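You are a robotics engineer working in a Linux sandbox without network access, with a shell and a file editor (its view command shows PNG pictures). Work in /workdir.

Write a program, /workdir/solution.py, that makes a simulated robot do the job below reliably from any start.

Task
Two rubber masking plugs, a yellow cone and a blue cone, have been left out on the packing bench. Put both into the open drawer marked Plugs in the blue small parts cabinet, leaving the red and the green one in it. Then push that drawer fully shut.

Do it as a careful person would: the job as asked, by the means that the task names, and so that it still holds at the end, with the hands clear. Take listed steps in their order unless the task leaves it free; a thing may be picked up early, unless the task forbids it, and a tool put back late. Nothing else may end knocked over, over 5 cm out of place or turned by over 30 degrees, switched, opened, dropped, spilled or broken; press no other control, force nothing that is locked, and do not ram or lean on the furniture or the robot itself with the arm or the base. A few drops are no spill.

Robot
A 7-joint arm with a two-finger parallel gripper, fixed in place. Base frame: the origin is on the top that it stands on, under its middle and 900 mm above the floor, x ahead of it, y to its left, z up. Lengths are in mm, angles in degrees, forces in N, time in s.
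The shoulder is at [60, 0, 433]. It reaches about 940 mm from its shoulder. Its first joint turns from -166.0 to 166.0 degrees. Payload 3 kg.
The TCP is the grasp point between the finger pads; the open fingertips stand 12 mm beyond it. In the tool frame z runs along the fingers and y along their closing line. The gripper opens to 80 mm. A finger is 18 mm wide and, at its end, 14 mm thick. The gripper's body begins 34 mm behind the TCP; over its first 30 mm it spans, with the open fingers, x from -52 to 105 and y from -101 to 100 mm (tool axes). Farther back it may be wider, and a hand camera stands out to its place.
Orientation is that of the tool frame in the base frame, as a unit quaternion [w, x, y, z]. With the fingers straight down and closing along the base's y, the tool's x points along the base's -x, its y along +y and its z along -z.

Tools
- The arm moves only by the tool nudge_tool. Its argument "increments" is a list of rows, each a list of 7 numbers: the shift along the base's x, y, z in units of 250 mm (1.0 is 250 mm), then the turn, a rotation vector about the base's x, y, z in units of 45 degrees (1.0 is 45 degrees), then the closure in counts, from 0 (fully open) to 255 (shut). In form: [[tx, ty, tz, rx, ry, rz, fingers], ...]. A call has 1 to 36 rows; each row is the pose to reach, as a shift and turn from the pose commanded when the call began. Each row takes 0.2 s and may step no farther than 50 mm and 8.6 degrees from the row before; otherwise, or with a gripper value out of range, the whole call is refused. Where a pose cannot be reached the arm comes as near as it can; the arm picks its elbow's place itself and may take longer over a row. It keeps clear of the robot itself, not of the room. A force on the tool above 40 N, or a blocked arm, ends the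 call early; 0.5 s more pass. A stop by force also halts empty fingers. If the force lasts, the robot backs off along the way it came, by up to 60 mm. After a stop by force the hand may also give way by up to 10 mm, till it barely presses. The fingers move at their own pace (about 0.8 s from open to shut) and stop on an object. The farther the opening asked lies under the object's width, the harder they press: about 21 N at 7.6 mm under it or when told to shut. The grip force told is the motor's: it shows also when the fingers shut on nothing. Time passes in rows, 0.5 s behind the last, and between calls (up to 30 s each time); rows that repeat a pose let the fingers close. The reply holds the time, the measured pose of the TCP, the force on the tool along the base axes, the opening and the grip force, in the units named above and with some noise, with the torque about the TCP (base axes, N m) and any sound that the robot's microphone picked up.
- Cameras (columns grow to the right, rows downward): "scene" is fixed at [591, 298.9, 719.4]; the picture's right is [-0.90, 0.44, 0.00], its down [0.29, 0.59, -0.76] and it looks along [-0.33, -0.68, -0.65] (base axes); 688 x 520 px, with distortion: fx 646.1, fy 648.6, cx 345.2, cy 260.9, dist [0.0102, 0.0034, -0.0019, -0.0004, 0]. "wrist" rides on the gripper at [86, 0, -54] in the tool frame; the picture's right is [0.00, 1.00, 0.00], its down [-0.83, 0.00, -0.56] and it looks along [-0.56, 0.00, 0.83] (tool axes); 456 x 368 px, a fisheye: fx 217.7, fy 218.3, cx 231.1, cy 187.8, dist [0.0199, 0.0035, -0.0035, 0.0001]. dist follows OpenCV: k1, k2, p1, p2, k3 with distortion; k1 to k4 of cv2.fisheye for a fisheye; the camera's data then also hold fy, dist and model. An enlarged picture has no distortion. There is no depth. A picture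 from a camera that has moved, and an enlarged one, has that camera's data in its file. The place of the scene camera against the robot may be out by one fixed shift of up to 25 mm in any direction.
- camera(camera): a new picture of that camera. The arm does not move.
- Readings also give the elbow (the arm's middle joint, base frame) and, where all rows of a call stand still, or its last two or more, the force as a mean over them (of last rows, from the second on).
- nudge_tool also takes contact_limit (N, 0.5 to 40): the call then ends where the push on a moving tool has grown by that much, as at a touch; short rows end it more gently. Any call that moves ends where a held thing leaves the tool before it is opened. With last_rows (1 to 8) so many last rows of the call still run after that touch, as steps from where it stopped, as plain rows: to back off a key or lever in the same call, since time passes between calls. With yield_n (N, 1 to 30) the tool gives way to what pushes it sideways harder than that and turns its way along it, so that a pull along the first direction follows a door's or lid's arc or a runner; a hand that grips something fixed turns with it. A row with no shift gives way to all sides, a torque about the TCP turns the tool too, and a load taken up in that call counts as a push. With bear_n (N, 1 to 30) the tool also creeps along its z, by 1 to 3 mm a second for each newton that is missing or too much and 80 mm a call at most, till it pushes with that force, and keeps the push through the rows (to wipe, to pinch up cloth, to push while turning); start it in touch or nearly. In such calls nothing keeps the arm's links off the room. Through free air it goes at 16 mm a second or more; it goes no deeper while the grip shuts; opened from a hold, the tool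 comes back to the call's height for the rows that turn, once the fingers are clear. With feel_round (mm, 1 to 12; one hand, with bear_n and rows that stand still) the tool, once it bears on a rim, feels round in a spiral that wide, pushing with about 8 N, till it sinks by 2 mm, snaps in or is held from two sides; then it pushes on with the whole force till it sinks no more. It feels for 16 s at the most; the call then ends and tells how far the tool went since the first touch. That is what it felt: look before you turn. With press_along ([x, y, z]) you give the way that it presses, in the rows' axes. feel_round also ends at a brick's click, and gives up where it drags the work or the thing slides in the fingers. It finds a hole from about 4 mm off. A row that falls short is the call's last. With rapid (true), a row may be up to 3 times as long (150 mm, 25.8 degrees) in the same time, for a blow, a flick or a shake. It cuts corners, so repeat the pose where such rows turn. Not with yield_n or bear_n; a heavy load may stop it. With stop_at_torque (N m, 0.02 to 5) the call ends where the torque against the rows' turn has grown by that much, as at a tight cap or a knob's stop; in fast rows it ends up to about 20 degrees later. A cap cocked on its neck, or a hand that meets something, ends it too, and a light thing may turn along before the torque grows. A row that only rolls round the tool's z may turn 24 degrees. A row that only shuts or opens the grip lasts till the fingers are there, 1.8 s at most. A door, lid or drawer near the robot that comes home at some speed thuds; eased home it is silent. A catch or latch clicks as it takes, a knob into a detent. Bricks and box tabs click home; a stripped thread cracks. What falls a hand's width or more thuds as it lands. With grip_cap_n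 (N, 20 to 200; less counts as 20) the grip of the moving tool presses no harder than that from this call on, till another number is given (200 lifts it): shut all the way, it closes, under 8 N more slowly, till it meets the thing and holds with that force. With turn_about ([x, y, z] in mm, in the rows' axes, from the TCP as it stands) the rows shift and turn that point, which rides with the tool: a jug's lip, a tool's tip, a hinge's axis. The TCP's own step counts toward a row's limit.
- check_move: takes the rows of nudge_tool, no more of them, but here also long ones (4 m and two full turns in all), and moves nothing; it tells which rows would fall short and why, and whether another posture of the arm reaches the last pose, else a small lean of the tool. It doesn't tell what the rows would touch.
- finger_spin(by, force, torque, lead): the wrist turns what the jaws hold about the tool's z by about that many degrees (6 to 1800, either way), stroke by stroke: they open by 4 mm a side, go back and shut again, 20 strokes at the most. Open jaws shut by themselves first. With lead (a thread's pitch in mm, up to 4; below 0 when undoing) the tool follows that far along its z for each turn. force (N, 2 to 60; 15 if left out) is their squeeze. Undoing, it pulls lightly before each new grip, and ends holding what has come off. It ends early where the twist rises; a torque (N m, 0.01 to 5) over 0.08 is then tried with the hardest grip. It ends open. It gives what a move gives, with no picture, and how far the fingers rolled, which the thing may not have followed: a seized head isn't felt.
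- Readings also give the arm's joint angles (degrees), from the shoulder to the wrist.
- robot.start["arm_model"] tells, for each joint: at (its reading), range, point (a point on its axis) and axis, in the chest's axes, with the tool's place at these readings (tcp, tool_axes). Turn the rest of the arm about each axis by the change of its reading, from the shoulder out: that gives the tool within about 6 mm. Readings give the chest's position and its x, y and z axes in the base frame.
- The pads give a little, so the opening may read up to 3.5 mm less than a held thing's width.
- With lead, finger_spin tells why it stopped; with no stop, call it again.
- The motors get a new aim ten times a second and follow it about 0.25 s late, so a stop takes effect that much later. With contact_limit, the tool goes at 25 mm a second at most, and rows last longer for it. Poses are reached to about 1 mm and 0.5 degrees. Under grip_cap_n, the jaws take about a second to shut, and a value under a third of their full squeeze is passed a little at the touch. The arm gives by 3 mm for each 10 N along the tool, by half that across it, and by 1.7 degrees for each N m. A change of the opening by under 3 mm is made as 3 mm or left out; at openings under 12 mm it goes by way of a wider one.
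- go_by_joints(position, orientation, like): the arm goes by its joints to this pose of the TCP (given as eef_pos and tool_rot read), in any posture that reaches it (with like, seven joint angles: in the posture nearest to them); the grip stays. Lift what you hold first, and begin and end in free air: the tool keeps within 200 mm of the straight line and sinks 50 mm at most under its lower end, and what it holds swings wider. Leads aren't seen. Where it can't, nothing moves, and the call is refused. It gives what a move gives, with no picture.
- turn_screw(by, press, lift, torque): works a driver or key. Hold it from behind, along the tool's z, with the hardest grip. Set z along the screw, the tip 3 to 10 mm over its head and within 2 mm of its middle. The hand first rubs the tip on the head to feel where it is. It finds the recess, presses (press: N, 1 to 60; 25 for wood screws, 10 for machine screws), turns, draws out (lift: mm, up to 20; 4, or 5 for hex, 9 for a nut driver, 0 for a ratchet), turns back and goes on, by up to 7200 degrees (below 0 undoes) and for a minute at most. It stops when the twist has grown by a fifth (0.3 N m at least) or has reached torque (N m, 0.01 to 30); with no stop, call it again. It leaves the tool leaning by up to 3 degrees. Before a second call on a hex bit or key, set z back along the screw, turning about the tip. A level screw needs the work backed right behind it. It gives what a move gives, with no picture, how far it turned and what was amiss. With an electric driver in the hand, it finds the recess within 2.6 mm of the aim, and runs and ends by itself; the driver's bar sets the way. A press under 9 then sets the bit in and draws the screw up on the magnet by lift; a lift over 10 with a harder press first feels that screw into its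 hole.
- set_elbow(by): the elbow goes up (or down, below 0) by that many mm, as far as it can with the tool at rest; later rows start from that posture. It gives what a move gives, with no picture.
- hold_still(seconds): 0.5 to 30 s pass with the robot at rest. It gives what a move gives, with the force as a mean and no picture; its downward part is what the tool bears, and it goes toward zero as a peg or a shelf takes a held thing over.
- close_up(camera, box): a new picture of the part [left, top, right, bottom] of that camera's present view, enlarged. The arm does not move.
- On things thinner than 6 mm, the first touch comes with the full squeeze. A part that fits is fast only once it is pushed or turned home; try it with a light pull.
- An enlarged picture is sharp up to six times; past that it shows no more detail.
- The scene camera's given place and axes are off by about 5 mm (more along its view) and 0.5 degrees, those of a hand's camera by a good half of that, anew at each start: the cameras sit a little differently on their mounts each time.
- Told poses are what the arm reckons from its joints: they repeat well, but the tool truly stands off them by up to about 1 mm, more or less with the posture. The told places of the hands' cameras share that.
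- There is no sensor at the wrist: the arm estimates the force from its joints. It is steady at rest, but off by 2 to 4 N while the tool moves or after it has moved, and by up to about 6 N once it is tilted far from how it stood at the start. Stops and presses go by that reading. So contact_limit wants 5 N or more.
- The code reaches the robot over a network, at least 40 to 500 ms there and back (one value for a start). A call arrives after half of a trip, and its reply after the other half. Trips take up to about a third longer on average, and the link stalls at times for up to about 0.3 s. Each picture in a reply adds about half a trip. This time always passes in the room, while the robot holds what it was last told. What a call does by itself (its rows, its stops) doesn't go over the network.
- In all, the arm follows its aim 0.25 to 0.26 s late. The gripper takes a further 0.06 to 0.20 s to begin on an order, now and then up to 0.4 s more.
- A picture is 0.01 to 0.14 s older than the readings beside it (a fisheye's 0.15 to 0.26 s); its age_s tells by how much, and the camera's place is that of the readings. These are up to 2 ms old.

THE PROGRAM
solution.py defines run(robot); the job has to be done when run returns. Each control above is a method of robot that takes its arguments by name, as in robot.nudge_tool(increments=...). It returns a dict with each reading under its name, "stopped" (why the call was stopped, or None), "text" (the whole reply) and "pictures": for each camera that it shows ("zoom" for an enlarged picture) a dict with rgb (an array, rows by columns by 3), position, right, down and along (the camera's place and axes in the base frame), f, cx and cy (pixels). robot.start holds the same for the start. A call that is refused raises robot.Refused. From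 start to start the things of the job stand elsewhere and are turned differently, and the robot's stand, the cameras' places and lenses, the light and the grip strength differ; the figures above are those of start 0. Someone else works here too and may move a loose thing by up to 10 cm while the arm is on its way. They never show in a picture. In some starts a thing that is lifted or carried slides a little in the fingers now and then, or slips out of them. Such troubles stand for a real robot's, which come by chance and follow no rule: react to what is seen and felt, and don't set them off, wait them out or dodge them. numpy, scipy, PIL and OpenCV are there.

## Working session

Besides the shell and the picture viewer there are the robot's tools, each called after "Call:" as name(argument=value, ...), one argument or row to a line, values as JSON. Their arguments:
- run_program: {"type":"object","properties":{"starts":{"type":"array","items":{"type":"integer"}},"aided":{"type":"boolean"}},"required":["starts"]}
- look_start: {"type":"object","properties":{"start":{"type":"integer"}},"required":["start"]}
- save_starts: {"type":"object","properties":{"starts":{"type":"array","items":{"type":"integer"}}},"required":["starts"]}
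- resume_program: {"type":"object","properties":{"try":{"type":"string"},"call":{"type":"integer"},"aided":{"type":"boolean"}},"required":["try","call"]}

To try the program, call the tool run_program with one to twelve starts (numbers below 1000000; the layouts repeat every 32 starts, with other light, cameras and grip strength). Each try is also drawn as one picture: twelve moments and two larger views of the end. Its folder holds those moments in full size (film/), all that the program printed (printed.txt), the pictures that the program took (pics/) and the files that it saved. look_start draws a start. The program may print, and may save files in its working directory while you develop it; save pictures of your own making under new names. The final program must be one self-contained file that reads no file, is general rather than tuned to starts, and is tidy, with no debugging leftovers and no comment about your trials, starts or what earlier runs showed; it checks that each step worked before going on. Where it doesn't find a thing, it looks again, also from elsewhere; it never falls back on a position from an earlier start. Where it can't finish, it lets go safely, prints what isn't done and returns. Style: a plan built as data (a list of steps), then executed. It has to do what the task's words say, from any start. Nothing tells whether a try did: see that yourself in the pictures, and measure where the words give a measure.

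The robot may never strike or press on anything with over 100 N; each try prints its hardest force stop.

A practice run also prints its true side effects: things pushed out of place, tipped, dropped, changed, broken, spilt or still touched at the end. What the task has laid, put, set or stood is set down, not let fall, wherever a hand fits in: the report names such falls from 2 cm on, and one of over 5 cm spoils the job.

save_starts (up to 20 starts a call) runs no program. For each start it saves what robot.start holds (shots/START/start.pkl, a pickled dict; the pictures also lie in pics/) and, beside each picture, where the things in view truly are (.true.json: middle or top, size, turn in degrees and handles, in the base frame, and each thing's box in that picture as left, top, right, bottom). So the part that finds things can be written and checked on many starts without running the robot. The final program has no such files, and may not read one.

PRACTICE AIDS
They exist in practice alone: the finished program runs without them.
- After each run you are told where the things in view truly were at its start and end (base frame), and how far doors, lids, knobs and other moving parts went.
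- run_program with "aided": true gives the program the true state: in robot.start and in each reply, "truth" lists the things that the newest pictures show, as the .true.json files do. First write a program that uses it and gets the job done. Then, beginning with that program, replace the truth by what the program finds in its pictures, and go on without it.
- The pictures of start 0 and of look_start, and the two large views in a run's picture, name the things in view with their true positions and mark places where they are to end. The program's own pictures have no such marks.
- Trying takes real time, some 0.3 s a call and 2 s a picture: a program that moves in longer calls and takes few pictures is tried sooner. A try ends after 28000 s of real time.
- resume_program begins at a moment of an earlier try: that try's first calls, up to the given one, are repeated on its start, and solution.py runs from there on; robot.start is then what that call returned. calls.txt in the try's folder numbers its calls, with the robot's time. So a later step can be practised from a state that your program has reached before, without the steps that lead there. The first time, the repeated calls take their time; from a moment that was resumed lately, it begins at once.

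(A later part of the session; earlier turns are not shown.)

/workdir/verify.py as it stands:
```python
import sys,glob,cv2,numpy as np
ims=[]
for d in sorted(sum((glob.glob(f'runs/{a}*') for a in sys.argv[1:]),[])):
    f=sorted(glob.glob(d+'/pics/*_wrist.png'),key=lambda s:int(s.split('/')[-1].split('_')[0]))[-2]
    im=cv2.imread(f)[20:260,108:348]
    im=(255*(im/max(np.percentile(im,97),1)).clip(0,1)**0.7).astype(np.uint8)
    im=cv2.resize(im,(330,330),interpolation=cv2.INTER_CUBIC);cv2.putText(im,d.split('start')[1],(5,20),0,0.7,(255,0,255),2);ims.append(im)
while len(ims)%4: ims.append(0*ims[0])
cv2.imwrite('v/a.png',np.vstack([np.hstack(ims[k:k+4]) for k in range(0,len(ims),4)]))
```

View /workdir/v/a.png

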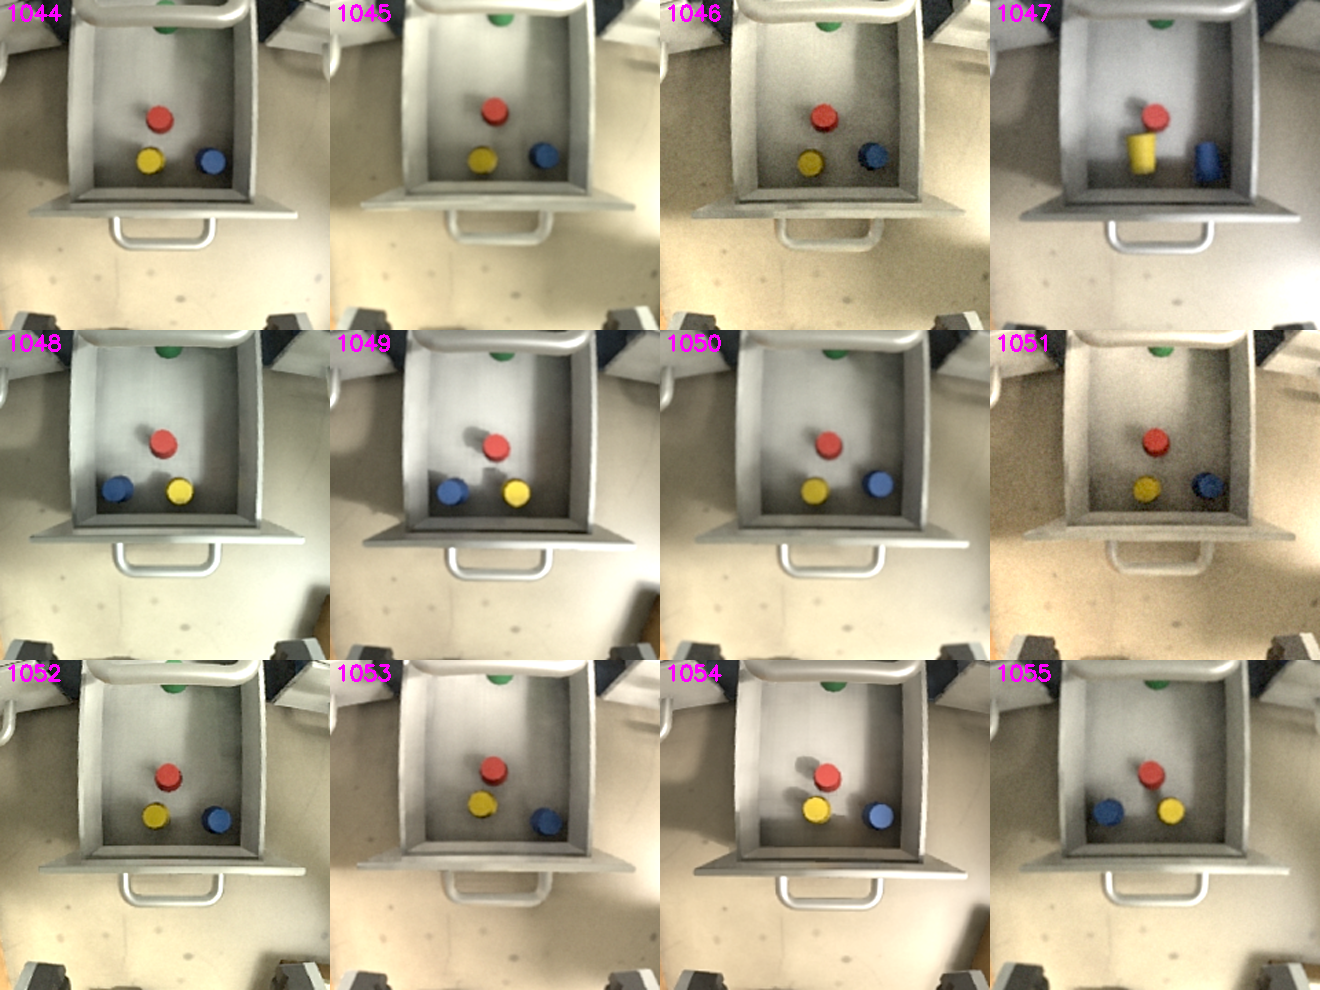

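Call:
run_program(
  starts=[1056,1057,1058,1059,1060,1061,1062,1063],
)

```text
start 1056: the program ran to its end; ended at 214 s after 88 calls; force stops 0; side effects: none; picture: runs/038_start1056/film.png
truly, at the start (base frame, mm): masking cone middle [159.0, -74.0, 13.0], turned -170.0 degrees; parts plugs top [513.0, -245.0, 21.0], turned 180.0 degrees; masking cone middle [365.0, -154.0, 13.0], turned 130.0 degrees; plugs parts drawer middle [513.0, -211.0, 40.0], slid to 130.0 (shut 0.0, open 152.0); size six parts drawer middle [350.0, -341.0, 298.0], slid to 0.0 (shut 0.0, open 152.0); size five parts drawer middle [513.0, -341.0, 298.0], slid to 0.0 (shut 0.0, open 152.0); pins parts drawer middle [350.0, -341.0, 212.0], slid to 0.0 (shut 0.0, open 152.0); rivets parts drawer middle [513.0, -341.0, 212.0], slid to 0.0 (shut 0.0, open 152.0); size eight parts drawer middle [187.0, -341.0, 298.0], slid to 0.0 (shut 0.0, open 152.0); ties parts drawer middle [350.0, -341.0, 126.0], slid to 0.0 (shut 0.0, open 152.0); size four parts drawer middle [676.0, -341.0, 298.0], slid to 0.0 (shut 0.0, open 152.0); springs parts drawer middle [187.0, -341.0, 212.0], slid to 0.0 (shut 0.0, open 152.0); clips parts drawer middle [513.0, -341.0, 126.0], slid to 0.0 (shut 0.0, open 152.0); circlips parts drawer middle [676.0, -341.0, 212.0], slid to 0.0 (shut 0.0, open 152.0); tips parts drawer middle [187.0, -341.0, 126.0], slid to 0.0 (shut 0.0, open 152.0); spray nozzle middle [188.0, -337.0, 128.0], turned 168.0 degrees
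truly, at the end (base frame, mm): plugs parts drawer middle [513.0, -341.0, 40.0], slid to -0.0 (shut 0.0, open 152.0); packing paper wad middle [532.0, 35.0, 21.0]; rivets parts drawer middle [513.0, -341.0, 212.0], slid to 0.0 (shut 0.0, open 152.0); clips parts drawer middle [513.0, -341.0, 126.0], slid to 0.0 (shut 0.0, open 152.0); size five parts drawer middle [513.0, -341.0, 298.0], slid to 0.0 (shut 0.0, open 152.0); pins parts drawer middle [350.0, -341.0, 212.0], slid to 0.0 (shut 0.0, open 152.0); ties parts drawer middle [350.0, -341.0, 126.0], slid to 0.0 (shut 0.0, open 152.0); size six parts drawer middle [350.0, -341.0, 298.0], slid to 0.0 (shut 0.0, open 152.0); circlips parts drawer middle [676.0, -341.0, 212.0], slid to 0.0 (shut 0.0, open 152.0); lamps parts drawer middle [676.0, -341.0, 126.0], slid to 0.0 (shut 0.0, open 152.0); sample box middle [221.0, 20.0, 22.0], turned 170.0 degrees; shims parts drawer middle [350.0, -341.0, 40.0], slid to -0.0 (shut 0.0, open 152.0); size four parts drawer middle [676.0, -341.0, 298.0], slid to 0.0 (shut 0.0, open 152.0); caps parts drawer middle [676.0, -341.0, 40.0], slid to 0.0 (shut 0.0, open 152.0); shipping carton middle [810.0, -10.0, 50.0], turned 180.0 degrees; masking cone middle [512.0, -415.0, 34.0], turned 177.0 degrees
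truly, parts that move: plugs parts drawer slides from 0 (shut) to 152 (open) mm: 130 at the start, -0 to 130 on the way, -0 at the end; size six parts drawer slides from 0 (shut) to 152 (open) mm: 0 at the start, 0 to 0 on the way, 0 at the end; size five parts drawer slides from 0 (shut) to 152 (open) mm: 0 at the start, 0 to 0 on the way, 0 at the end; pins parts drawer slides from 0 (shut) to 152 (open) mm: 0 at the start, 0 to 0 on the way, 0 at the end; rivets parts drawer slides from 0 (shut) to 152 (open) mm: 0 at the start, 0 to 0 on the way, 0 at the end; size eight parts drawer slides from 0 (shut) to 152 (open) mm: 0 at the start, 0 to 0 on the way, 0 at the end; ties parts drawer slides from 0 (shut) to 152 (open) mm: 0 at the start, 0 to 0 on the way, 0 at the end; size four parts drawer slides from 0 (shut) to 152 (open) mm: 0 at the start, 0 to 0 on the way, 0 at the end
done: find the cabinet and the plugs
done: put the blue plug into the drawer
done: make room beside it
done: put the yellow plug into the drawer
done: see that the plugs are in the drawer
done: push the drawer shut

start 1057: the program ran to its end; ended at 208 s after 82 calls; force stops 0; side effects: none; picture: runs/038_start1057/film.png
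truly, at the start (base frame, mm): masking cone middle [9.0, -251.0, 13.0], turned 127.0 degrees; parts plugs top [154.0, -501.0, 21.0], turned 135.0 degrees; masking cone middle [98.0, -334.0, 13.0], turned -42.0 degrees; plugs parts drawer middle [178.0, -477.0, 40.0], slid to 130.0 (shut 0.0, open 152.0); size five parts drawer middle [86.0, -569.0, 298.0], slid to 0.0 (shut 0.0, open 152.0); size six parts drawer middle [-29.0, -453.0, 298.0], slid to 0.0 (shut 0.0, open 152.0); rivets parts drawer middle [86.0, -569.0, 212.0], slid to 0.0 (shut 0.0, open 152.0); pins parts drawer middle [-29.0, -453.0, 212.0], slid to 0.0 (shut 0.0, open 152.0); size four parts drawer middle [202.0, -684.0, 298.0], slid to 0.0 (shut 0.0, open 152.0); size eight parts drawer middle [-144.0, -338.0, 298.0], slid to 0.0 (shut 0.0, open 152.0); clips parts drawer middle [86.0, -569.0, 126.0], slid to 0.0 (shut 0.0, open 152.0); ties parts drawer middle [-29.0, -453.0, 126.0], slid to 0.0 (shut 0.0, open 152.0); circlips parts drawer middle [202.0, -684.0, 212.0], slid to 0.0 (shut 0.0, open 152.0); springs parts drawer middle [-144.0, -338.0, 212.0], slid to 0.0 (shut 0.0, open 152.0); lamps parts drawer middle [202.0, -684.0, 126.0], slid to 0.0 (shut 0.0, open 152.0); masking cone middle [125.0, -528.0, 34.0], turned 132.0 degrees
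truly, at the end (base frame, mm): plugs parts drawer middle [86.0, -569.0, 40.0], slid to -0.0 (shut 0.0, open 152.0); packing paper wad middle [366.0, -316.0, 21.0]; rivets parts drawer middle [86.0, -569.0, 212.0], slid to 0.0 (shut 0.0, open 152.0); clips parts drawer middle [86.0, -569.0, 126.0], slid to 0.0 (shut 0.0, open 152.0); size five parts drawer middle [86.0, -569.0, 298.0], slid to 0.0 (shut 0.0, open 152.0); sample box middle [168.0, -140.0, 22.0], turned 125.0 degrees; pins parts drawer middle [-29.0, -453.0, 212.0], slid to 0.0 (shut 0.0, open 152.0); ties parts drawer middle [-29.0, -453.0, 126.0], slid to 0.0 (shut 0.0, open 152.0); size six parts drawer middle [-29.0, -453.0, 298.0], slid to 0.0 (shut 0.0, open 152.0); circlips parts drawer middle [202.0, -684.0, 212.0], slid to 0.0 (shut 0.0, open 152.0); lamps parts drawer middle [202.0, -684.0, 126.0], slid to 0.0 (shut 0.0, open 152.0); shims parts drawer middle [-29.0, -453.0, 40.0], slid to -0.0 (shut 0.0, open 152.0); size four parts drawer middle [202.0, -684.0, 298.0], slid to 0.0 (shut 0.0, open 152.0); steel shim middle [-25.0, -451.0, 22.0], turned 144.0 degrees; caps parts drawer middle [202.0, -684.0, 40.0], slid to -0.0 (shut 0.0, open 152.0); shipping carton middle [531.0, -544.0, 50.0], turned 135.0 degrees
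truly, parts that move: plugs parts drawer slides from 0 (shut) to 152 (open) mm: 130 at the start, -0 to 130 on the way, -0 at the end; size five parts drawer slides from 0 (shut) to 152 (open) mm: 0 at the start, 0 to 0 on the way, 0 at the end; size six parts drawer slides from 0 (shut) to 152 (open) mm: 0 at the start, 0 to 0 on the way, 0 at the end; rivets parts drawer slides from 0 (shut) to 152 (open) mm: 0 at the start, 0 to 0 on the way, 0 at the end; pins parts drawer slides from 0 (shut) to 152 (open) mm: 0 at the start, 0 to 0 on the way, 0 at the end; size four parts drawer slides from 0 (shut) to 152 (open) mm: 0 at the start, 0 to 0 on the way, 0 at the end; size eight parts drawer slides from 0 (shut) to 152 (open) mm: 0 at the start, 0 to 0 on the way, 0 at the end; clips parts drawer slides from 0 (shut) to 152 (open) mm: 0 at the start, 0 to 0 on the way, 0 at the end
done: find the cabinet and the plugs
done: put the blue plug into the drawer
done: make room beside it
done: put the yellow plug into the drawer
done: see that the plugs are in the drawer
done: push the drawer shut

start 1058: the program ran to its end; ended at 175 s after 82 calls; force stops 0; side effects: none; picture: runs/038_start1058/film.png
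truly, at the start (base frame, mm): masking cone middle [220.0, -131.0, 13.0], turned 69.0 degrees; parts plugs top [413.0, -245.0, 21.0], turned 180.0 degrees; masking cone middle [316.0, -33.0, 13.0], turned -81.0 degrees; plugs parts drawer middle [413.0, -211.0, 40.0], slid to 130.0 (shut 0.0, open 152.0); size five parts drawer middle [413.0, -341.0, 298.0], slid to 0.0 (shut 0.0, open 152.0); rivets parts drawer middle [413.0, -341.0, 212.0], slid to 0.0 (shut 0.0, open 152.0); size six parts drawer middle [250.0, -341.0, 298.0], slid to 0.0 (shut 0.0, open 152.0); pins parts drawer middle [250.0, -341.0, 212.0], slid to 0.0 (shut 0.0, open 152.0); clips parts drawer middle [413.0, -341.0, 126.0], slid to 0.0 (shut 0.0, open 152.0); size four parts drawer middle [576.0, -341.0, 298.0], slid to 0.0 (shut 0.0, open 152.0); masking cone middle [416.0, -204.0, 34.0], turned -180.0 degrees; circlips parts drawer middle [576.0, -341.0, 212.0], slid to 0.0 (shut 0.0, open 152.0); ties parts drawer middle [250.0, -341.0, 126.0], slid to 0.0 (shut 0.0, open 152.0); masking cone middle [412.0, -285.0, 34.0], turned 177.0 degrees; lamps parts drawer middle [576.0, -341.0, 126.0], slid to 0.0 (shut 0.0, open 152.0); size eight parts drawer middle [87.0, -341.0, 298.0], slid to 0.0 (shut 0.0, open 152.0)
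truly, at the end (base frame, mm): plugs parts drawer middle [413.0, -341.0, 40.0], slid to -0.0 (shut 0.0, open 152.0); packing paper wad middle [432.0, 35.0, 21.0]; rivets parts drawer middle [413.0, -341.0, 212.0], slid to 0.0 (shut 0.0, open 152.0); clips parts drawer middle [413.0, -341.0, 126.0], slid to 0.0 (shut 0.0, open 152.0); sample box middle [195.0, 20.0, 22.0], turned 170.0 degrees; size five parts drawer middle [413.0, -341.0, 298.0], slid to 0.0 (shut 0.0, open 152.0); pins parts drawer middle [250.0, -341.0, 212.0], slid to 0.0 (shut 0.0, open 152.0); ties parts drawer middle [250.0, -341.0, 126.0], slid to 0.0 (shut 0.0, open 152.0); size six parts drawer middle [250.0, -341.0, 298.0], slid to 0.0 (shut 0.0, open 152.0); circlips parts drawer middle [576.0, -341.0, 212.0], slid to 0.0 (shut 0.0, open 152.0); lamps parts drawer middle [576.0, -341.0, 126.0], slid to 0.0 (shut 0.0, open 152.0); shims parts drawer middle [250.0, -341.0, 40.0], slid to 0.0 (shut 0.0, open 152.0); size four parts drawer middle [576.0, -341.0, 298.0], slid to 0.0 (shut 0.0, open 152.0); caps parts drawer middle [576.0, -341.0, 40.0], slid to 0.0 (shut 0.0, open 152.0); shipping carton middle [710.0, -10.0, 50.0], turned 180.0 degrees; steel shim middle [252.0, -416.0, 22.0], turned -172.0 degrees
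truly, parts that move: plugs parts drawer slides from 0 (shut) to 152 (open) mm: 130 at the start, -0 to 130 on the way, -0 at the end; size five parts drawer slides from 0 (shut) to 152 (open) mm: 0 at the start, 0 to 0 on the way, 0 at the end; rivets parts drawer slides from 0 (shut) to 152 (open) mm: 0 at the start, 0 to 0 on the way, 0 at the end; size six parts drawer slides from 0 (shut) to 152 (open) mm: 0 at the start, 0 to 0 on the way, 0 at the end; pins parts drawer slides from 0 (shut) to 152 (open) mm: 0 at the start, 0 to 0 on the way, 0 at the end; clips parts drawer slides from 0 (shut) to 152 (open) mm: 0 at the start, 0 to 0 on the way, 0 at the end; size four parts drawer slides from 0 (shut) to 152 (open) mm: 0 at the start, 0 to 0 on the way, 0 at the end; circlips parts drawer slides from 0 (shut) to 152 (open) mm: 0 at the start, 0 to 0 on the way, 0 at the end
done: find the cabinet and the plugs
done: put the blue plug into the drawer
done: make room beside it
done: put the yellow plug into the drawer
done: see that the plugs are in the drawer
done: push the drawer shut

start 1059: the program ran to its end; ended at 350 s after 149 calls; force stops 0; side effects: none; picture: runs/038_start1059/film.png
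truly, at the start (base frame, mm): masking cone middle [155.0, 106.0, 13.0], turned -20.0 degrees; parts plugs top [245.0, 413.0, 21.0], turned -90.0 degrees; masking cone middle [76.0, 293.0, 13.0], turned 0.0 degrees; plugs parts drawer middle [211.0, 413.0, 40.0], slid to 130.0 (shut 0.0, open 152.0); size five parts drawer middle [341.0, 413.0, 298.0], slid to 0.0 (shut 0.0, open 152.0); size four parts drawer middle [341.0, 576.0, 298.0], slid to 0.0 (shut 0.0, open 152.0); rivets parts drawer middle [341.0, 413.0, 212.0], slid to 0.0 (shut 0.0, open 152.0); circlips parts drawer middle [341.0, 576.0, 212.0], slid to 0.0 (shut 0.0, open 152.0); size six parts drawer middle [341.0, 250.0, 298.0], slid to 0.0 (shut 0.0, open 152.0); clips parts drawer middle [341.0, 413.0, 126.0], slid to 0.0 (shut 0.0, open 152.0); lamps parts drawer middle [341.0, 576.0, 126.0], slid to 0.0 (shut 0.0, open 152.0); masking cone middle [204.0, 416.0, 34.0], turned -90.0 degrees; size three parts drawer middle [341.0, 739.0, 298.0], slid to 0.0 (shut 0.0, open 152.0); pins parts drawer middle [341.0, 250.0, 212.0], slid to 0.0 (shut 0.0, open 152.0); packing paper wad middle [-35.0, 432.0, 21.0]; washers parts drawer middle [341.0, 739.0, 212.0], slid to 0.0 (shut 0.0, open 152.0)
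truly, at the end (base frame, mm): plugs parts drawer middle [341.0, 413.0, 40.0], slid to -0.0 (shut 0.0, open 152.0); packing paper wad middle [-35.0, 432.0, 21.0]; sample box middle [-20.0, 279.0, 22.0], turned -100.0 degrees; rivets parts drawer middle [341.0, 413.0, 212.0], slid to 0.0 (shut 0.0, open 152.0); clips parts drawer middle [341.0, 413.0, 126.0], slid to 0.0 (shut 0.0, open 152.0); size five parts drawer middle [341.0, 413.0, 298.0], slid to 0.0 (shut 0.0, open 152.0); pins parts drawer middle [341.0, 250.0, 212.0], slid to 0.0 (shut 0.0, open 152.0); ties parts drawer middle [341.0, 250.0, 126.0], slid to 0.0 (shut 0.0, open 152.0); size six parts drawer middle [341.0, 250.0, 298.0], slid to 0.0 (shut 0.0, open 152.0); circlips parts drawer middle [341.0, 576.0, 212.0], slid to 0.0 (shut 0.0, open 152.0); lamps parts drawer middle [341.0, 576.0, 126.0], slid to 0.0 (shut 0.0, open 152.0); shims parts drawer middle [341.0, 250.0, 40.0], slid to 0.0 (shut 0.0, open 152.0); size four parts drawer middle [341.0, 576.0, 298.0], slid to 0.0 (shut 0.0, open 152.0); caps parts drawer middle [341.0, 576.0, 40.0], slid to 0.0 (shut 0.0, open 152.0); shipping carton middle [10.0, 710.0, 50.0], turned -90.0 degrees; steel shim middle [416.0, 252.0, 22.0], turned -82.0 degrees
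truly, parts that move: plugs parts drawer slides from 0 (shut) to 152 (open) mm: 130 at the start, -0 to 130 on the way, -0 at the end; size five parts drawer slides from 0 (shut) to 152 (open) mm: 0 at the start, 0 to 0 on the way, 0 at the end; size four parts drawer slides from 0 (shut) to 152 (open) mm: 0 at the start, 0 to 0 on the way, 0 at the end; rivets parts drawer slides from 0 (shut) to 152 (open) mm: 0 at the start, 0 to 0 on the way, 0 at the end; circlips parts drawer slides from 0 (shut) to 152 (open) mm: 0 at the start, 0 to 0 on the way, 0 at the end; size six parts drawer slides from 0 (shut) to 152 (open) mm: 0 at the start, 0 to 0 on the way, 0 at the end; clips parts drawer slides from 0 (shut) to 152 (open) mm: 0 at the start, 0 to 0 on the way, 0 at the end; lamps parts drawer slides from 0 (shut) to 152 (open) mm: 0 at the start, 0 to 0 on the way, 0 at the end
done: find the cabinet and the plugs
done: put the blue plug into the drawer
done: make room beside it
  setback: the fingers do not get far enough down the yellow plug
  setback: the hand met something on its way to the yellow plug
done: put the yellow plug into the drawer
done: see that the plugs are in the drawer
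done: push the drawer shut

start 1060: the program ran to its end; ended at 222 s after 100 calls; force stops 0; side effects: none; picture: runs/038_start1060/film.png
truly, at the start (base frame, mm): masking cone middle [73.0, -269.0, 13.0], turned 177.0 degrees; parts plugs top [190.0, -536.0, 21.0], turned 135.0 degrees; masking cone middle [135.0, -262.0, 13.0], turned -31.0 degrees; plugs parts drawer middle [213.0, -512.0, 40.0], slid to 130.0 (shut 0.0, open 152.0); packing paper wad middle [401.0, -352.0, 21.0]; size five parts drawer middle [122.0, -604.0, 298.0], slid to 0.0 (shut 0.0, open 152.0); masking cone middle [220.0, -509.0, 34.0], turned 135.0 degrees; rivets parts drawer middle [122.0, -604.0, 212.0], slid to 0.0 (shut 0.0, open 152.0); sample box middle [214.0, -186.0, 22.0], turned 125.0 degrees; size six parts drawer middle [6.0, -489.0, 298.0], slid to 0.0 (shut 0.0, open 152.0); pins parts drawer middle [6.0, -489.0, 212.0], slid to 0.0 (shut 0.0, open 152.0); clips parts drawer middle [122.0, -604.0, 126.0], slid to 0.0 (shut 0.0, open 152.0); size four parts drawer middle [237.0, -719.0, 298.0], slid to 0.0 (shut 0.0, open 152.0); masking cone middle [160.0, -564.0, 34.0], turned 132.0 degrees; circlips parts drawer middle [237.0, -719.0, 212.0], slid to 0.0 (shut 0.0, open 152.0); ties parts drawer middle [6.0, -489.0, 126.0], slid to 0.0 (shut 0.0, open 152.0)
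truly, at the end (base frame, mm): plugs parts drawer middle [122.0, -604.0, 40.0], slid to -0.0 (shut 0.0, open 152.0); packing paper wad middle [401.0, -352.0, 21.0]; rivets parts drawer middle [122.0, -604.0, 212.0], slid to 0.0 (shut 0.0, open 152.0); clips parts drawer middle [122.0, -604.0, 126.0], slid to 0.0 (shut 0.0, open 152.0); sample box middle [214.0, -186.0, 22.0], turned 125.0 degrees; size five parts drawer middle [122.0, -604.0, 298.0], slid to 0.0 (shut 0.0, open 152.0); pins parts drawer middle [6.0, -489.0, 212.0], slid to 0.0 (shut 0.0, open 152.0); ties parts drawer middle [6.0, -489.0, 126.0], slid to 0.0 (shut 0.0, open 152.0); size six parts drawer middle [6.0, -489.0, 298.0], slid to 0.0 (shut 0.0, open 152.0); circlips parts drawer middle [237.0, -719.0, 212.0], slid to 0.0 (shut 0.0, open 152.0); lamps parts drawer middle [237.0, -719.0, 126.0], slid to 0.0 (shut 0.0, open 152.0); shims parts drawer middle [6.0, -489.0, 40.0], slid to -0.0 (shut 0.0, open 152.0); size four parts drawer middle [237.0, -719.0, 298.0], slid to 0.0 (shut 0.0, open 152.0); caps parts drawer middle [237.0, -719.0, 40.0], slid to 0.0 (shut 0.0, open 152.0); shipping carton middle [566.0, -580.0, 50.0], turned 135.0 degrees; hex bolt middle [-46.0, -542.0, 283.0], turned 147.0 degrees
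truly, parts that move: plugs parts drawer slides from 0 (shut) to 152 (open) mm: 130 at the start, -0 to 130 on the way, -0 at the end; size five parts drawer slides from 0 (shut) to 152 (open) mm: 0 at the start, 0 to 0 on the way, 0 at the end; rivets parts drawer slides from 0 (shut) to 152 (open) mm: 0 at the start, 0 to 0 on the way, 0 at the end; size six parts drawer slides from 0 (shut) to 152 (open) mm: 0 at the start, 0 to 0 on the way, 0 at the end; pins parts drawer slides from 0 (shut) to 152 (open) mm: 0 at the start, 0 to 0 on the way, 0 at the end; clips parts drawer slides from 0 (shut) to 152 (open) mm: 0 at the start, 0 to 0 on the way, 0 at the end; size four parts drawer slides from 0 (shut) to 152 (open) mm: 0 at the start, 0 to 0 on the way, 0 at the end; circlips parts drawer slides from 0 (shut) to 152 (open) mm: 0 at the start, 0 to 0 on the way, 0 at the end
done: find the cabinet and the plugs
  setback: a move was stopped (the held thing left the tool; the commanded pose is now the measured one)
done: put the blue plug into the drawer
done: make room beside it
done: put the yellow plug into the drawer
done: see that the plugs are in the drawer
done: push the drawer shut

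start 1061: the program ran to its end; ended at 170 s after 75 calls; force stops 0; side effects: none; picture: runs/038_start1061/film.png
truly, at the start (base frame, mm): masking cone middle [319.0, 145.0, 13.0], turned 160.0 degrees; parts plugs top [536.0, 189.0, 21.0], turned -135.0 degrees; masking cone middle [354.0, 305.0, 13.0], turned 47.0 degrees; plugs parts drawer middle [512.0, 213.0, 40.0], slid to 130.0 (shut 0.0, open 152.0); size six parts drawer middle [489.0, 6.0, 298.0], slid to 0.0 (shut 0.0, open 152.0); size five parts drawer middle [604.0, 121.0, 298.0], slid to 0.0 (shut 0.0, open 152.0); pins parts drawer middle [489.0, 6.0, 212.0], slid to 0.0 (shut 0.0, open 152.0); rivets parts drawer middle [604.0, 121.0, 212.0], slid to 0.0 (shut 0.0, open 152.0); size eight parts drawer middle [374.0, -109.0, 298.0], slid to 0.0 (shut 0.0, open 152.0); ties parts drawer middle [489.0, 6.0, 126.0], slid to 0.0 (shut 0.0, open 152.0); springs parts drawer middle [374.0, -109.0, 212.0], slid to 0.0 (shut 0.0, open 152.0); clips parts drawer middle [604.0, 121.0, 126.0], slid to 0.0 (shut 0.0, open 152.0); size four parts drawer middle [719.0, 236.0, 298.0], slid to 0.0 (shut 0.0, open 152.0); masking cone middle [509.0, 220.0, 34.0], turned -135.0 degrees; spray nozzle middle [371.0, -106.0, 128.0], turned -147.0 degrees; tips parts drawer middle [374.0, -109.0, 126.0], slid to 0.0 (shut 0.0, open 152.0)
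truly, at the end (base frame, mm): plugs parts drawer middle [604.0, 121.0, 40.0], slid to -0.0 (shut 0.0, open 152.0); packing paper wad middle [352.0, 401.0, 21.0]; rivets parts drawer middle [604.0, 121.0, 212.0], slid to 0.0 (shut 0.0, open 152.0); clips parts drawer middle [604.0, 121.0, 126.0], slid to 0.0 (shut 0.0, open 152.0); sample box middle [182.0, 284.0, 22.0], turned -145.0 degrees; size five parts drawer middle [604.0, 121.0, 298.0], slid to 0.0 (shut 0.0, open 152.0); pins parts drawer middle [489.0, 6.0, 212.0], slid to 0.0 (shut 0.0, open 152.0); ties parts drawer middle [489.0, 6.0, 126.0], slid to 0.0 (shut 0.0, open 152.0); size six parts drawer middle [489.0, 6.0, 298.0], slid to 0.0 (shut 0.0, open 152.0); circlips parts drawer middle [719.0, 236.0, 212.0], slid to 0.0 (shut 0.0, open 152.0); lamps parts drawer middle [719.0, 236.0, 126.0], slid to 0.0 (shut 0.0, open 152.0); shims parts drawer middle [489.0, 6.0, 40.0], slid to -0.0 (shut 0.0, open 152.0); size four parts drawer middle [719.0, 236.0, 298.0], slid to 0.0 (shut 0.0, open 152.0); caps parts drawer middle [719.0, 236.0, 40.0], slid to -0.0 (shut 0.0, open 152.0); shipping carton middle [580.0, 566.0, 50.0], turned -135.0 degrees; springs parts drawer middle [374.0, -109.0, 212.0], slid to 0.0 (shut 0.0, open 152.0)
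truly, parts that move: plugs parts drawer slides from 0 (shut) to 152 (open) mm: 130 at the start, -0 to 130 on the way, -0 at the end; size six parts drawer slides from 0 (shut) to 152 (open) mm: 0 at the start, 0 to 0 on the way, 0 at the end; size five parts drawer slides from 0 (shut) to 152 (open) mm: 0 at the start, 0 to 0 on the way, 0 at the end; pins parts drawer slides from 0 (shut) to 152 (open) mm: 0 at the start, 0 to 0 on the way, 0 at the end; rivets parts drawer slides from 0 (shut) to 152 (open) mm: 0 at the start, 0 to 0 on the way, 0 at the end; size eight parts drawer slides from 0 (shut) to 152 (open) mm: 0 at the start, 0 to 0 on the way, 0 at the end; ties parts drawer slides from 0 (shut) to 152 (open) mm: 0 at the start, 0 to 0 on the way, 0 at the end; springs parts drawer slides from 0 (shut) to 152 (open) mm: 0 at the start, 0 to 0 on the way, 0 at the end
done: find the cabinet and the plugs
done: put the blue plug into the drawer
done: make room beside it
done: put the yellow plug into the drawer
done: see that the plugs are in the drawer
done: push the drawer shut

start 1062: the program ran to its end; ended at 214 s after 105 calls; force stops 0; side effects: none; picture: runs/038_start1062/film.png
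truly, at the start (base frame, mm): masking cone middle [128.0, -143.0, 13.0], turned 111.0 degrees; parts plugs top [513.0, -245.0, 21.0], turned 180.0 degrees; masking cone middle [350.0, -134.0, 13.0], turned -48.0 degrees; plugs parts drawer middle [513.0, -211.0, 40.0], slid to 130.0 (shut 0.0, open 152.0); size six parts drawer middle [350.0, -341.0, 298.0], slid to 0.0 (shut 0.0, open 152.0); size eight parts drawer middle [187.0, -341.0, 298.0], slid to 0.0 (shut 0.0, open 152.0); pins parts drawer middle [350.0, -341.0, 212.0], slid to 0.0 (shut 0.0, open 152.0); springs parts drawer middle [187.0, -341.0, 212.0], slid to 0.0 (shut 0.0, open 152.0); size five parts drawer middle [513.0, -341.0, 298.0], slid to 0.0 (shut 0.0, open 152.0); size ten parts drawer middle [24.0, -341.0, 298.0], slid to 0.0 (shut 0.0, open 152.0); ties parts drawer middle [350.0, -341.0, 126.0], slid to 0.0 (shut 0.0, open 152.0); rivets parts drawer middle [513.0, -341.0, 212.0], slid to 0.0 (shut 0.0, open 152.0); tips parts drawer middle [187.0, -341.0, 126.0], slid to 0.0 (shut 0.0, open 152.0); seals parts drawer middle [24.0, -341.0, 212.0], slid to 0.0 (shut 0.0, open 152.0); clips parts drawer middle [513.0, -341.0, 126.0], slid to 0.0 (shut 0.0, open 152.0); shims parts drawer middle [350.0, -341.0, 40.0], slid to 0.0 (shut 0.0, open 152.0)
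truly, at the end (base frame, mm): plugs parts drawer middle [513.0, -341.0, 40.0], slid to -0.0 (shut 0.0, open 152.0); packing paper wad middle [532.0, 35.0, 21.0]; rivets parts drawer middle [513.0, -341.0, 212.0], slid to 0.0 (shut 0.0, open 152.0); clips parts drawer middle [513.0, -341.0, 126.0], slid to 0.0 (shut 0.0, open 152.0); size five parts drawer middle [513.0, -341.0, 298.0], slid to 0.0 (shut 0.0, open 152.0); pins parts drawer middle [350.0, -341.0, 212.0], slid to 0.0 (shut 0.0, open 152.0); ties parts drawer middle [350.0, -341.0, 126.0], slid to 0.0 (shut 0.0, open 152.0); sample box middle [248.0, 20.0, 22.0], turned 170.0 degrees; size six parts drawer middle [350.0, -341.0, 298.0], slid to 0.0 (shut 0.0, open 152.0); circlips parts drawer middle [676.0, -341.0, 212.0], slid to 0.0 (shut 0.0, open 152.0); lamps parts drawer middle [676.0, -341.0, 126.0], slid to 0.0 (shut 0.0, open 152.0); shims parts drawer middle [350.0, -341.0, 40.0], slid to 0.0 (shut 0.0, open 152.0); size four parts drawer middle [676.0, -341.0, 298.0], slid to 0.0 (shut 0.0, open 152.0); caps parts drawer middle [676.0, -341.0, 40.0], slid to 0.0 (shut 0.0, open 152.0); shipping carton middle [810.0, -10.0, 50.0], turned 180.0 degrees; steel shim middle [352.0, -416.0, 22.0], turned -172.0 degrees
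truly, parts that move: plugs parts drawer slides from 0 (shut) to 152 (open) mm: 130 at the start, -0 to 130 on the way, -0 at the end; size six parts drawer slides from 0 (shut) to 152 (open) mm: 0 at the start, 0 to 0 on the way, 0 at the end; size eight parts drawer slides from 0 (shut) to 152 (open) mm: 0 at the start, 0 to 0 on the way, 0 at the end; pins parts drawer slides from 0 (shut) to 152 (open) mm: 0 at the start, 0 to 0 on the way, 0 at the end; springs parts drawer slides from 0 (shut) to 152 (open) mm: 0 at the start, 0 to 0 on the way, 0 at the end; size five parts drawer slides from 0 (shut) to 152 (open) mm: 0 at the start, 0 to 0 on the way, 0 at the end; size ten parts drawer slides from 0 (shut) to 152 (open) mm: 0 at the start, 0 to 0 on the way, 0 at the end; ties parts drawer slides from 0 (shut) to 152 (open) mm: 0 at the start, 0 to 0 on the way, 0 at the end
done: find the cabinet and the plugs
  setback: the blue plug is not where it was
done: put the blue plug into the drawer
done: make room beside it
done: put the yellow plug into the drawer
done: see that the plugs are in the drawer
done: push the drawer shut

start 1063: the program ran to its end; ended at 196 s after 95 calls; force stops 0; side effects: none; picture: runs/038_start1063/film.png
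truly, at the start (base frame, mm): masking cone middle [81.0, -188.0, 13.0], turned 143.0 degrees; parts plugs top [190.0, -536.0, 21.0], turned 135.0 degrees; masking cone middle [107.0, -370.0, 13.0], turned 94.0 degrees; plugs parts drawer middle [213.0, -512.0, 40.0], slid to 130.0 (shut 0.0, open 152.0); size five parts drawer middle [122.0, -604.0, 298.0], slid to 0.0 (shut 0.0, open 152.0); rivets parts drawer middle [122.0, -604.0, 212.0], slid to 0.0 (shut 0.0, open 152.0); size four parts drawer middle [237.0, -719.0, 298.0], slid to 0.0 (shut 0.0, open 152.0); size six parts drawer middle [6.0, -489.0, 298.0], slid to 0.0 (shut 0.0, open 152.0); packing paper wad middle [401.0, -352.0, 21.0]; circlips parts drawer middle [237.0, -719.0, 212.0], slid to 0.0 (shut 0.0, open 152.0); masking cone middle [220.0, -509.0, 34.0], turned 135.0 degrees; sample box middle [284.0, -256.0, 22.0], turned 125.0 degrees; pins parts drawer middle [6.0, -489.0, 212.0], slid to 0.0 (shut 0.0, open 152.0); clips parts drawer middle [122.0, -604.0, 126.0], slid to 0.0 (shut 0.0, open 152.0); lamps parts drawer middle [237.0, -719.0, 126.0], slid to 0.0 (shut 0.0, open 152.0); masking cone middle [160.0, -564.0, 34.0], turned 132.0 degrees
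truly, at the end (base frame, mm): plugs parts drawer middle [122.0, -604.0, 40.0], slid to -0.0 (shut 0.0, open 152.0); packing paper wad middle [401.0, -352.0, 21.0]; sample box middle [284.0, -256.0, 22.0], turned 125.0 degrees; clips parts drawer middle [122.0, -604.0, 126.0], slid to 0.0 (shut 0.0, open 152.0); pins parts drawer middle [6.0, -489.0, 212.0], slid to 0.0 (shut 0.0, open 152.0); ties parts drawer middle [6.0, -489.0, 126.0], slid to 0.0 (shut 0.0, open 152.0); size six parts drawer middle [6.0, -489.0, 298.0], slid to 0.0 (shut 0.0, open 152.0); circlips parts drawer middle [237.0, -719.0, 212.0], slid to 0.0 (shut 0.0, open 152.0); lamps parts drawer middle [237.0, -719.0, 126.0], slid to 0.0 (shut 0.0, open 152.0); shims parts drawer middle [6.0, -489.0, 40.0], slid to 0.0 (shut 0.0, open 152.0); size four parts drawer middle [237.0, -719.0, 298.0], slid to 0.0 (shut 0.0, open 152.0); caps parts drawer middle [237.0, -719.0, 40.0], slid to -0.0 (shut 0.0, open 152.0); shipping carton middle [566.0, -580.0, 50.0], turned 135.0 degrees; steel shim middle [-45.0, -543.0, 22.0], turned 143.0 degrees; springs parts drawer middle [-109.0, -374.0, 212.0], slid to 0.0 (shut 0.0, open 152.0); spray nozzle middle [-105.0, -371.0, 128.0], turned 123.0 degrees
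truly, parts that move: plugs parts drawer slides from 0 (shut) to 152 (open) mm: 130 at the start, -0 to 130 on the way, -0 at the end; size five parts drawer slides from 0 (shut) to 152 (open) mm: 0 at the start, 0 to 0 on the way, 0 at the end; rivets parts drawer slides from 0 (shut) to 152 (open) mm: 0 at the start, 0 to 0 on the way, 0 at the end; size four parts drawer slides from 0 (shut) to 152 (open) mm: 0 at the start, 0 to 0 on the way, 0 at the end; size six parts drawer slides from 0 (shut) to 152 (open) mm: 0 at the start, 0 to 0 on the way, 0 at the end; circlips parts drawer slides from 0 (shut) to 152 (open) mm: 0 at the start, 0 to 0 on the way, 0 at the end; pins parts drawer slides from 0 (shut) to 152 (open) mm: 0 at the start, 0 to 0 on the way, 0 at the end; clips parts drawer slides from 0 (shut) to 152 (open) mm: 0 at the start, 0 to 0 on the way, 0 at the end
done: find the cabinet and the plugs
done: put the blue plug into the drawer
done: make room beside it
  setback: the yellow plug is not where it was
done: put the yellow plug into the drawer
done: see that the plugs are in the drawer
done: push the drawer shut
```

```bash
cd /workdir; python verify.py 038_; md5sum solution.py runs/038_start1063/solution.py; for d in runs/037_* runs/038_*; do echo "$(basename $d) left=$(grep -c 'left the tool' $d/printed.txt) empty=$(grep -c 'not between' $d/printed.txt) moved=$(grep -c 'not where' $d/printed.txt) met=$(grep -cE 'met something|far enough' $d/printed.txt) warn=$(grep -ciE 'warning|not done' $d/printed.txt)"; done | grep -v "left=0 empty=0 moved=0 met=0 warn=0"
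```

```text
8621f48b73ce041a2a8d99ebe521dcb8  solution.py
8621f48b73ce041a2a8d99ebe521dcb8  runs/038_start1063/solution.py
037_start1044 left=1 empty=0 moved=0 met=0 warn=0
037_start1046 left=0 empty=0 moved=1 met=0 warn=0
037_start1047 left=2 empty=2 moved=0 met=0 warn=0
037_start1048 left=0 empty=0 moved=1 met=0 warn=0
037_start1050 left=0 empty=0 moved=1 met=0 warn=0
037_start1051 left=2 empty=1 moved=1 met=0 warn=0
037_start1053 left=0 empty=0 moved=1 met=0 warn=0
037_start1055 left=0 empty=1 moved=0 met=0 warn=0
038_start1059 left=0 empty=0 moved=0 met=2 warn=0
038_start1060 left=1 empty=0 moved=0 met=0 warn=0
038_start1062 left=0 empty=0 moved=1 met=0 warn=0
038_start1063 left=0 empty=0 moved=1 met=0 warn=0
```

View /workdir/v/a.png

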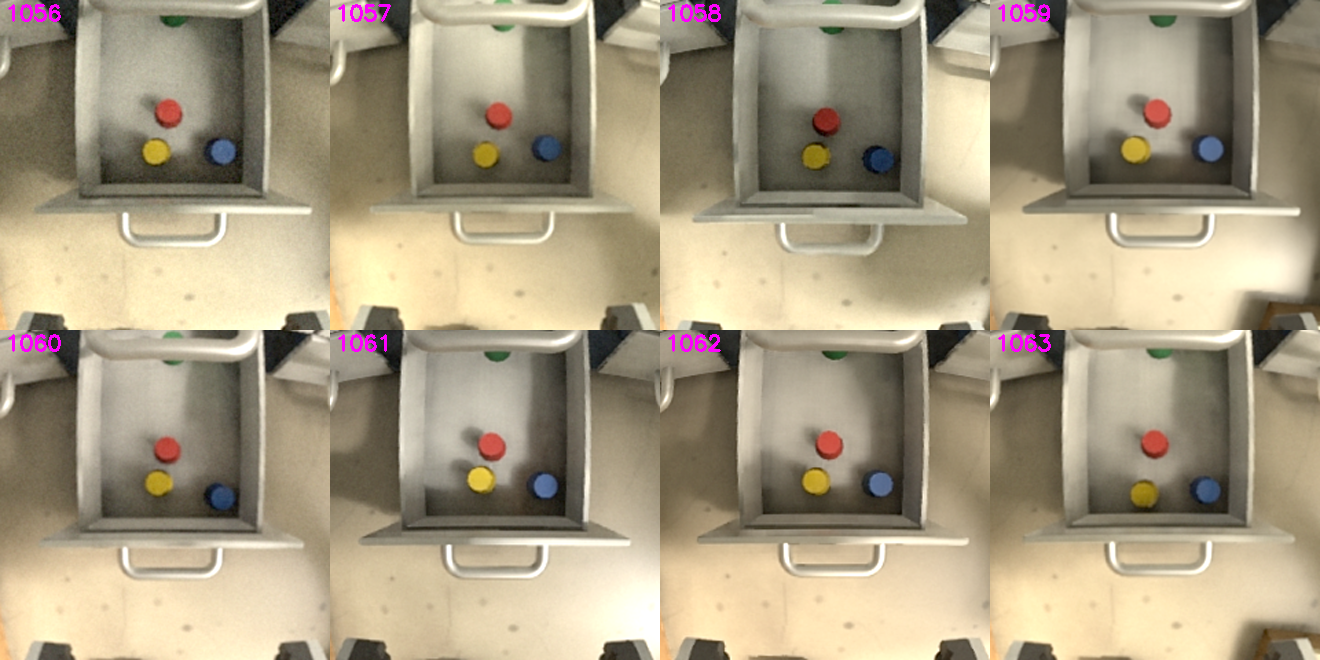

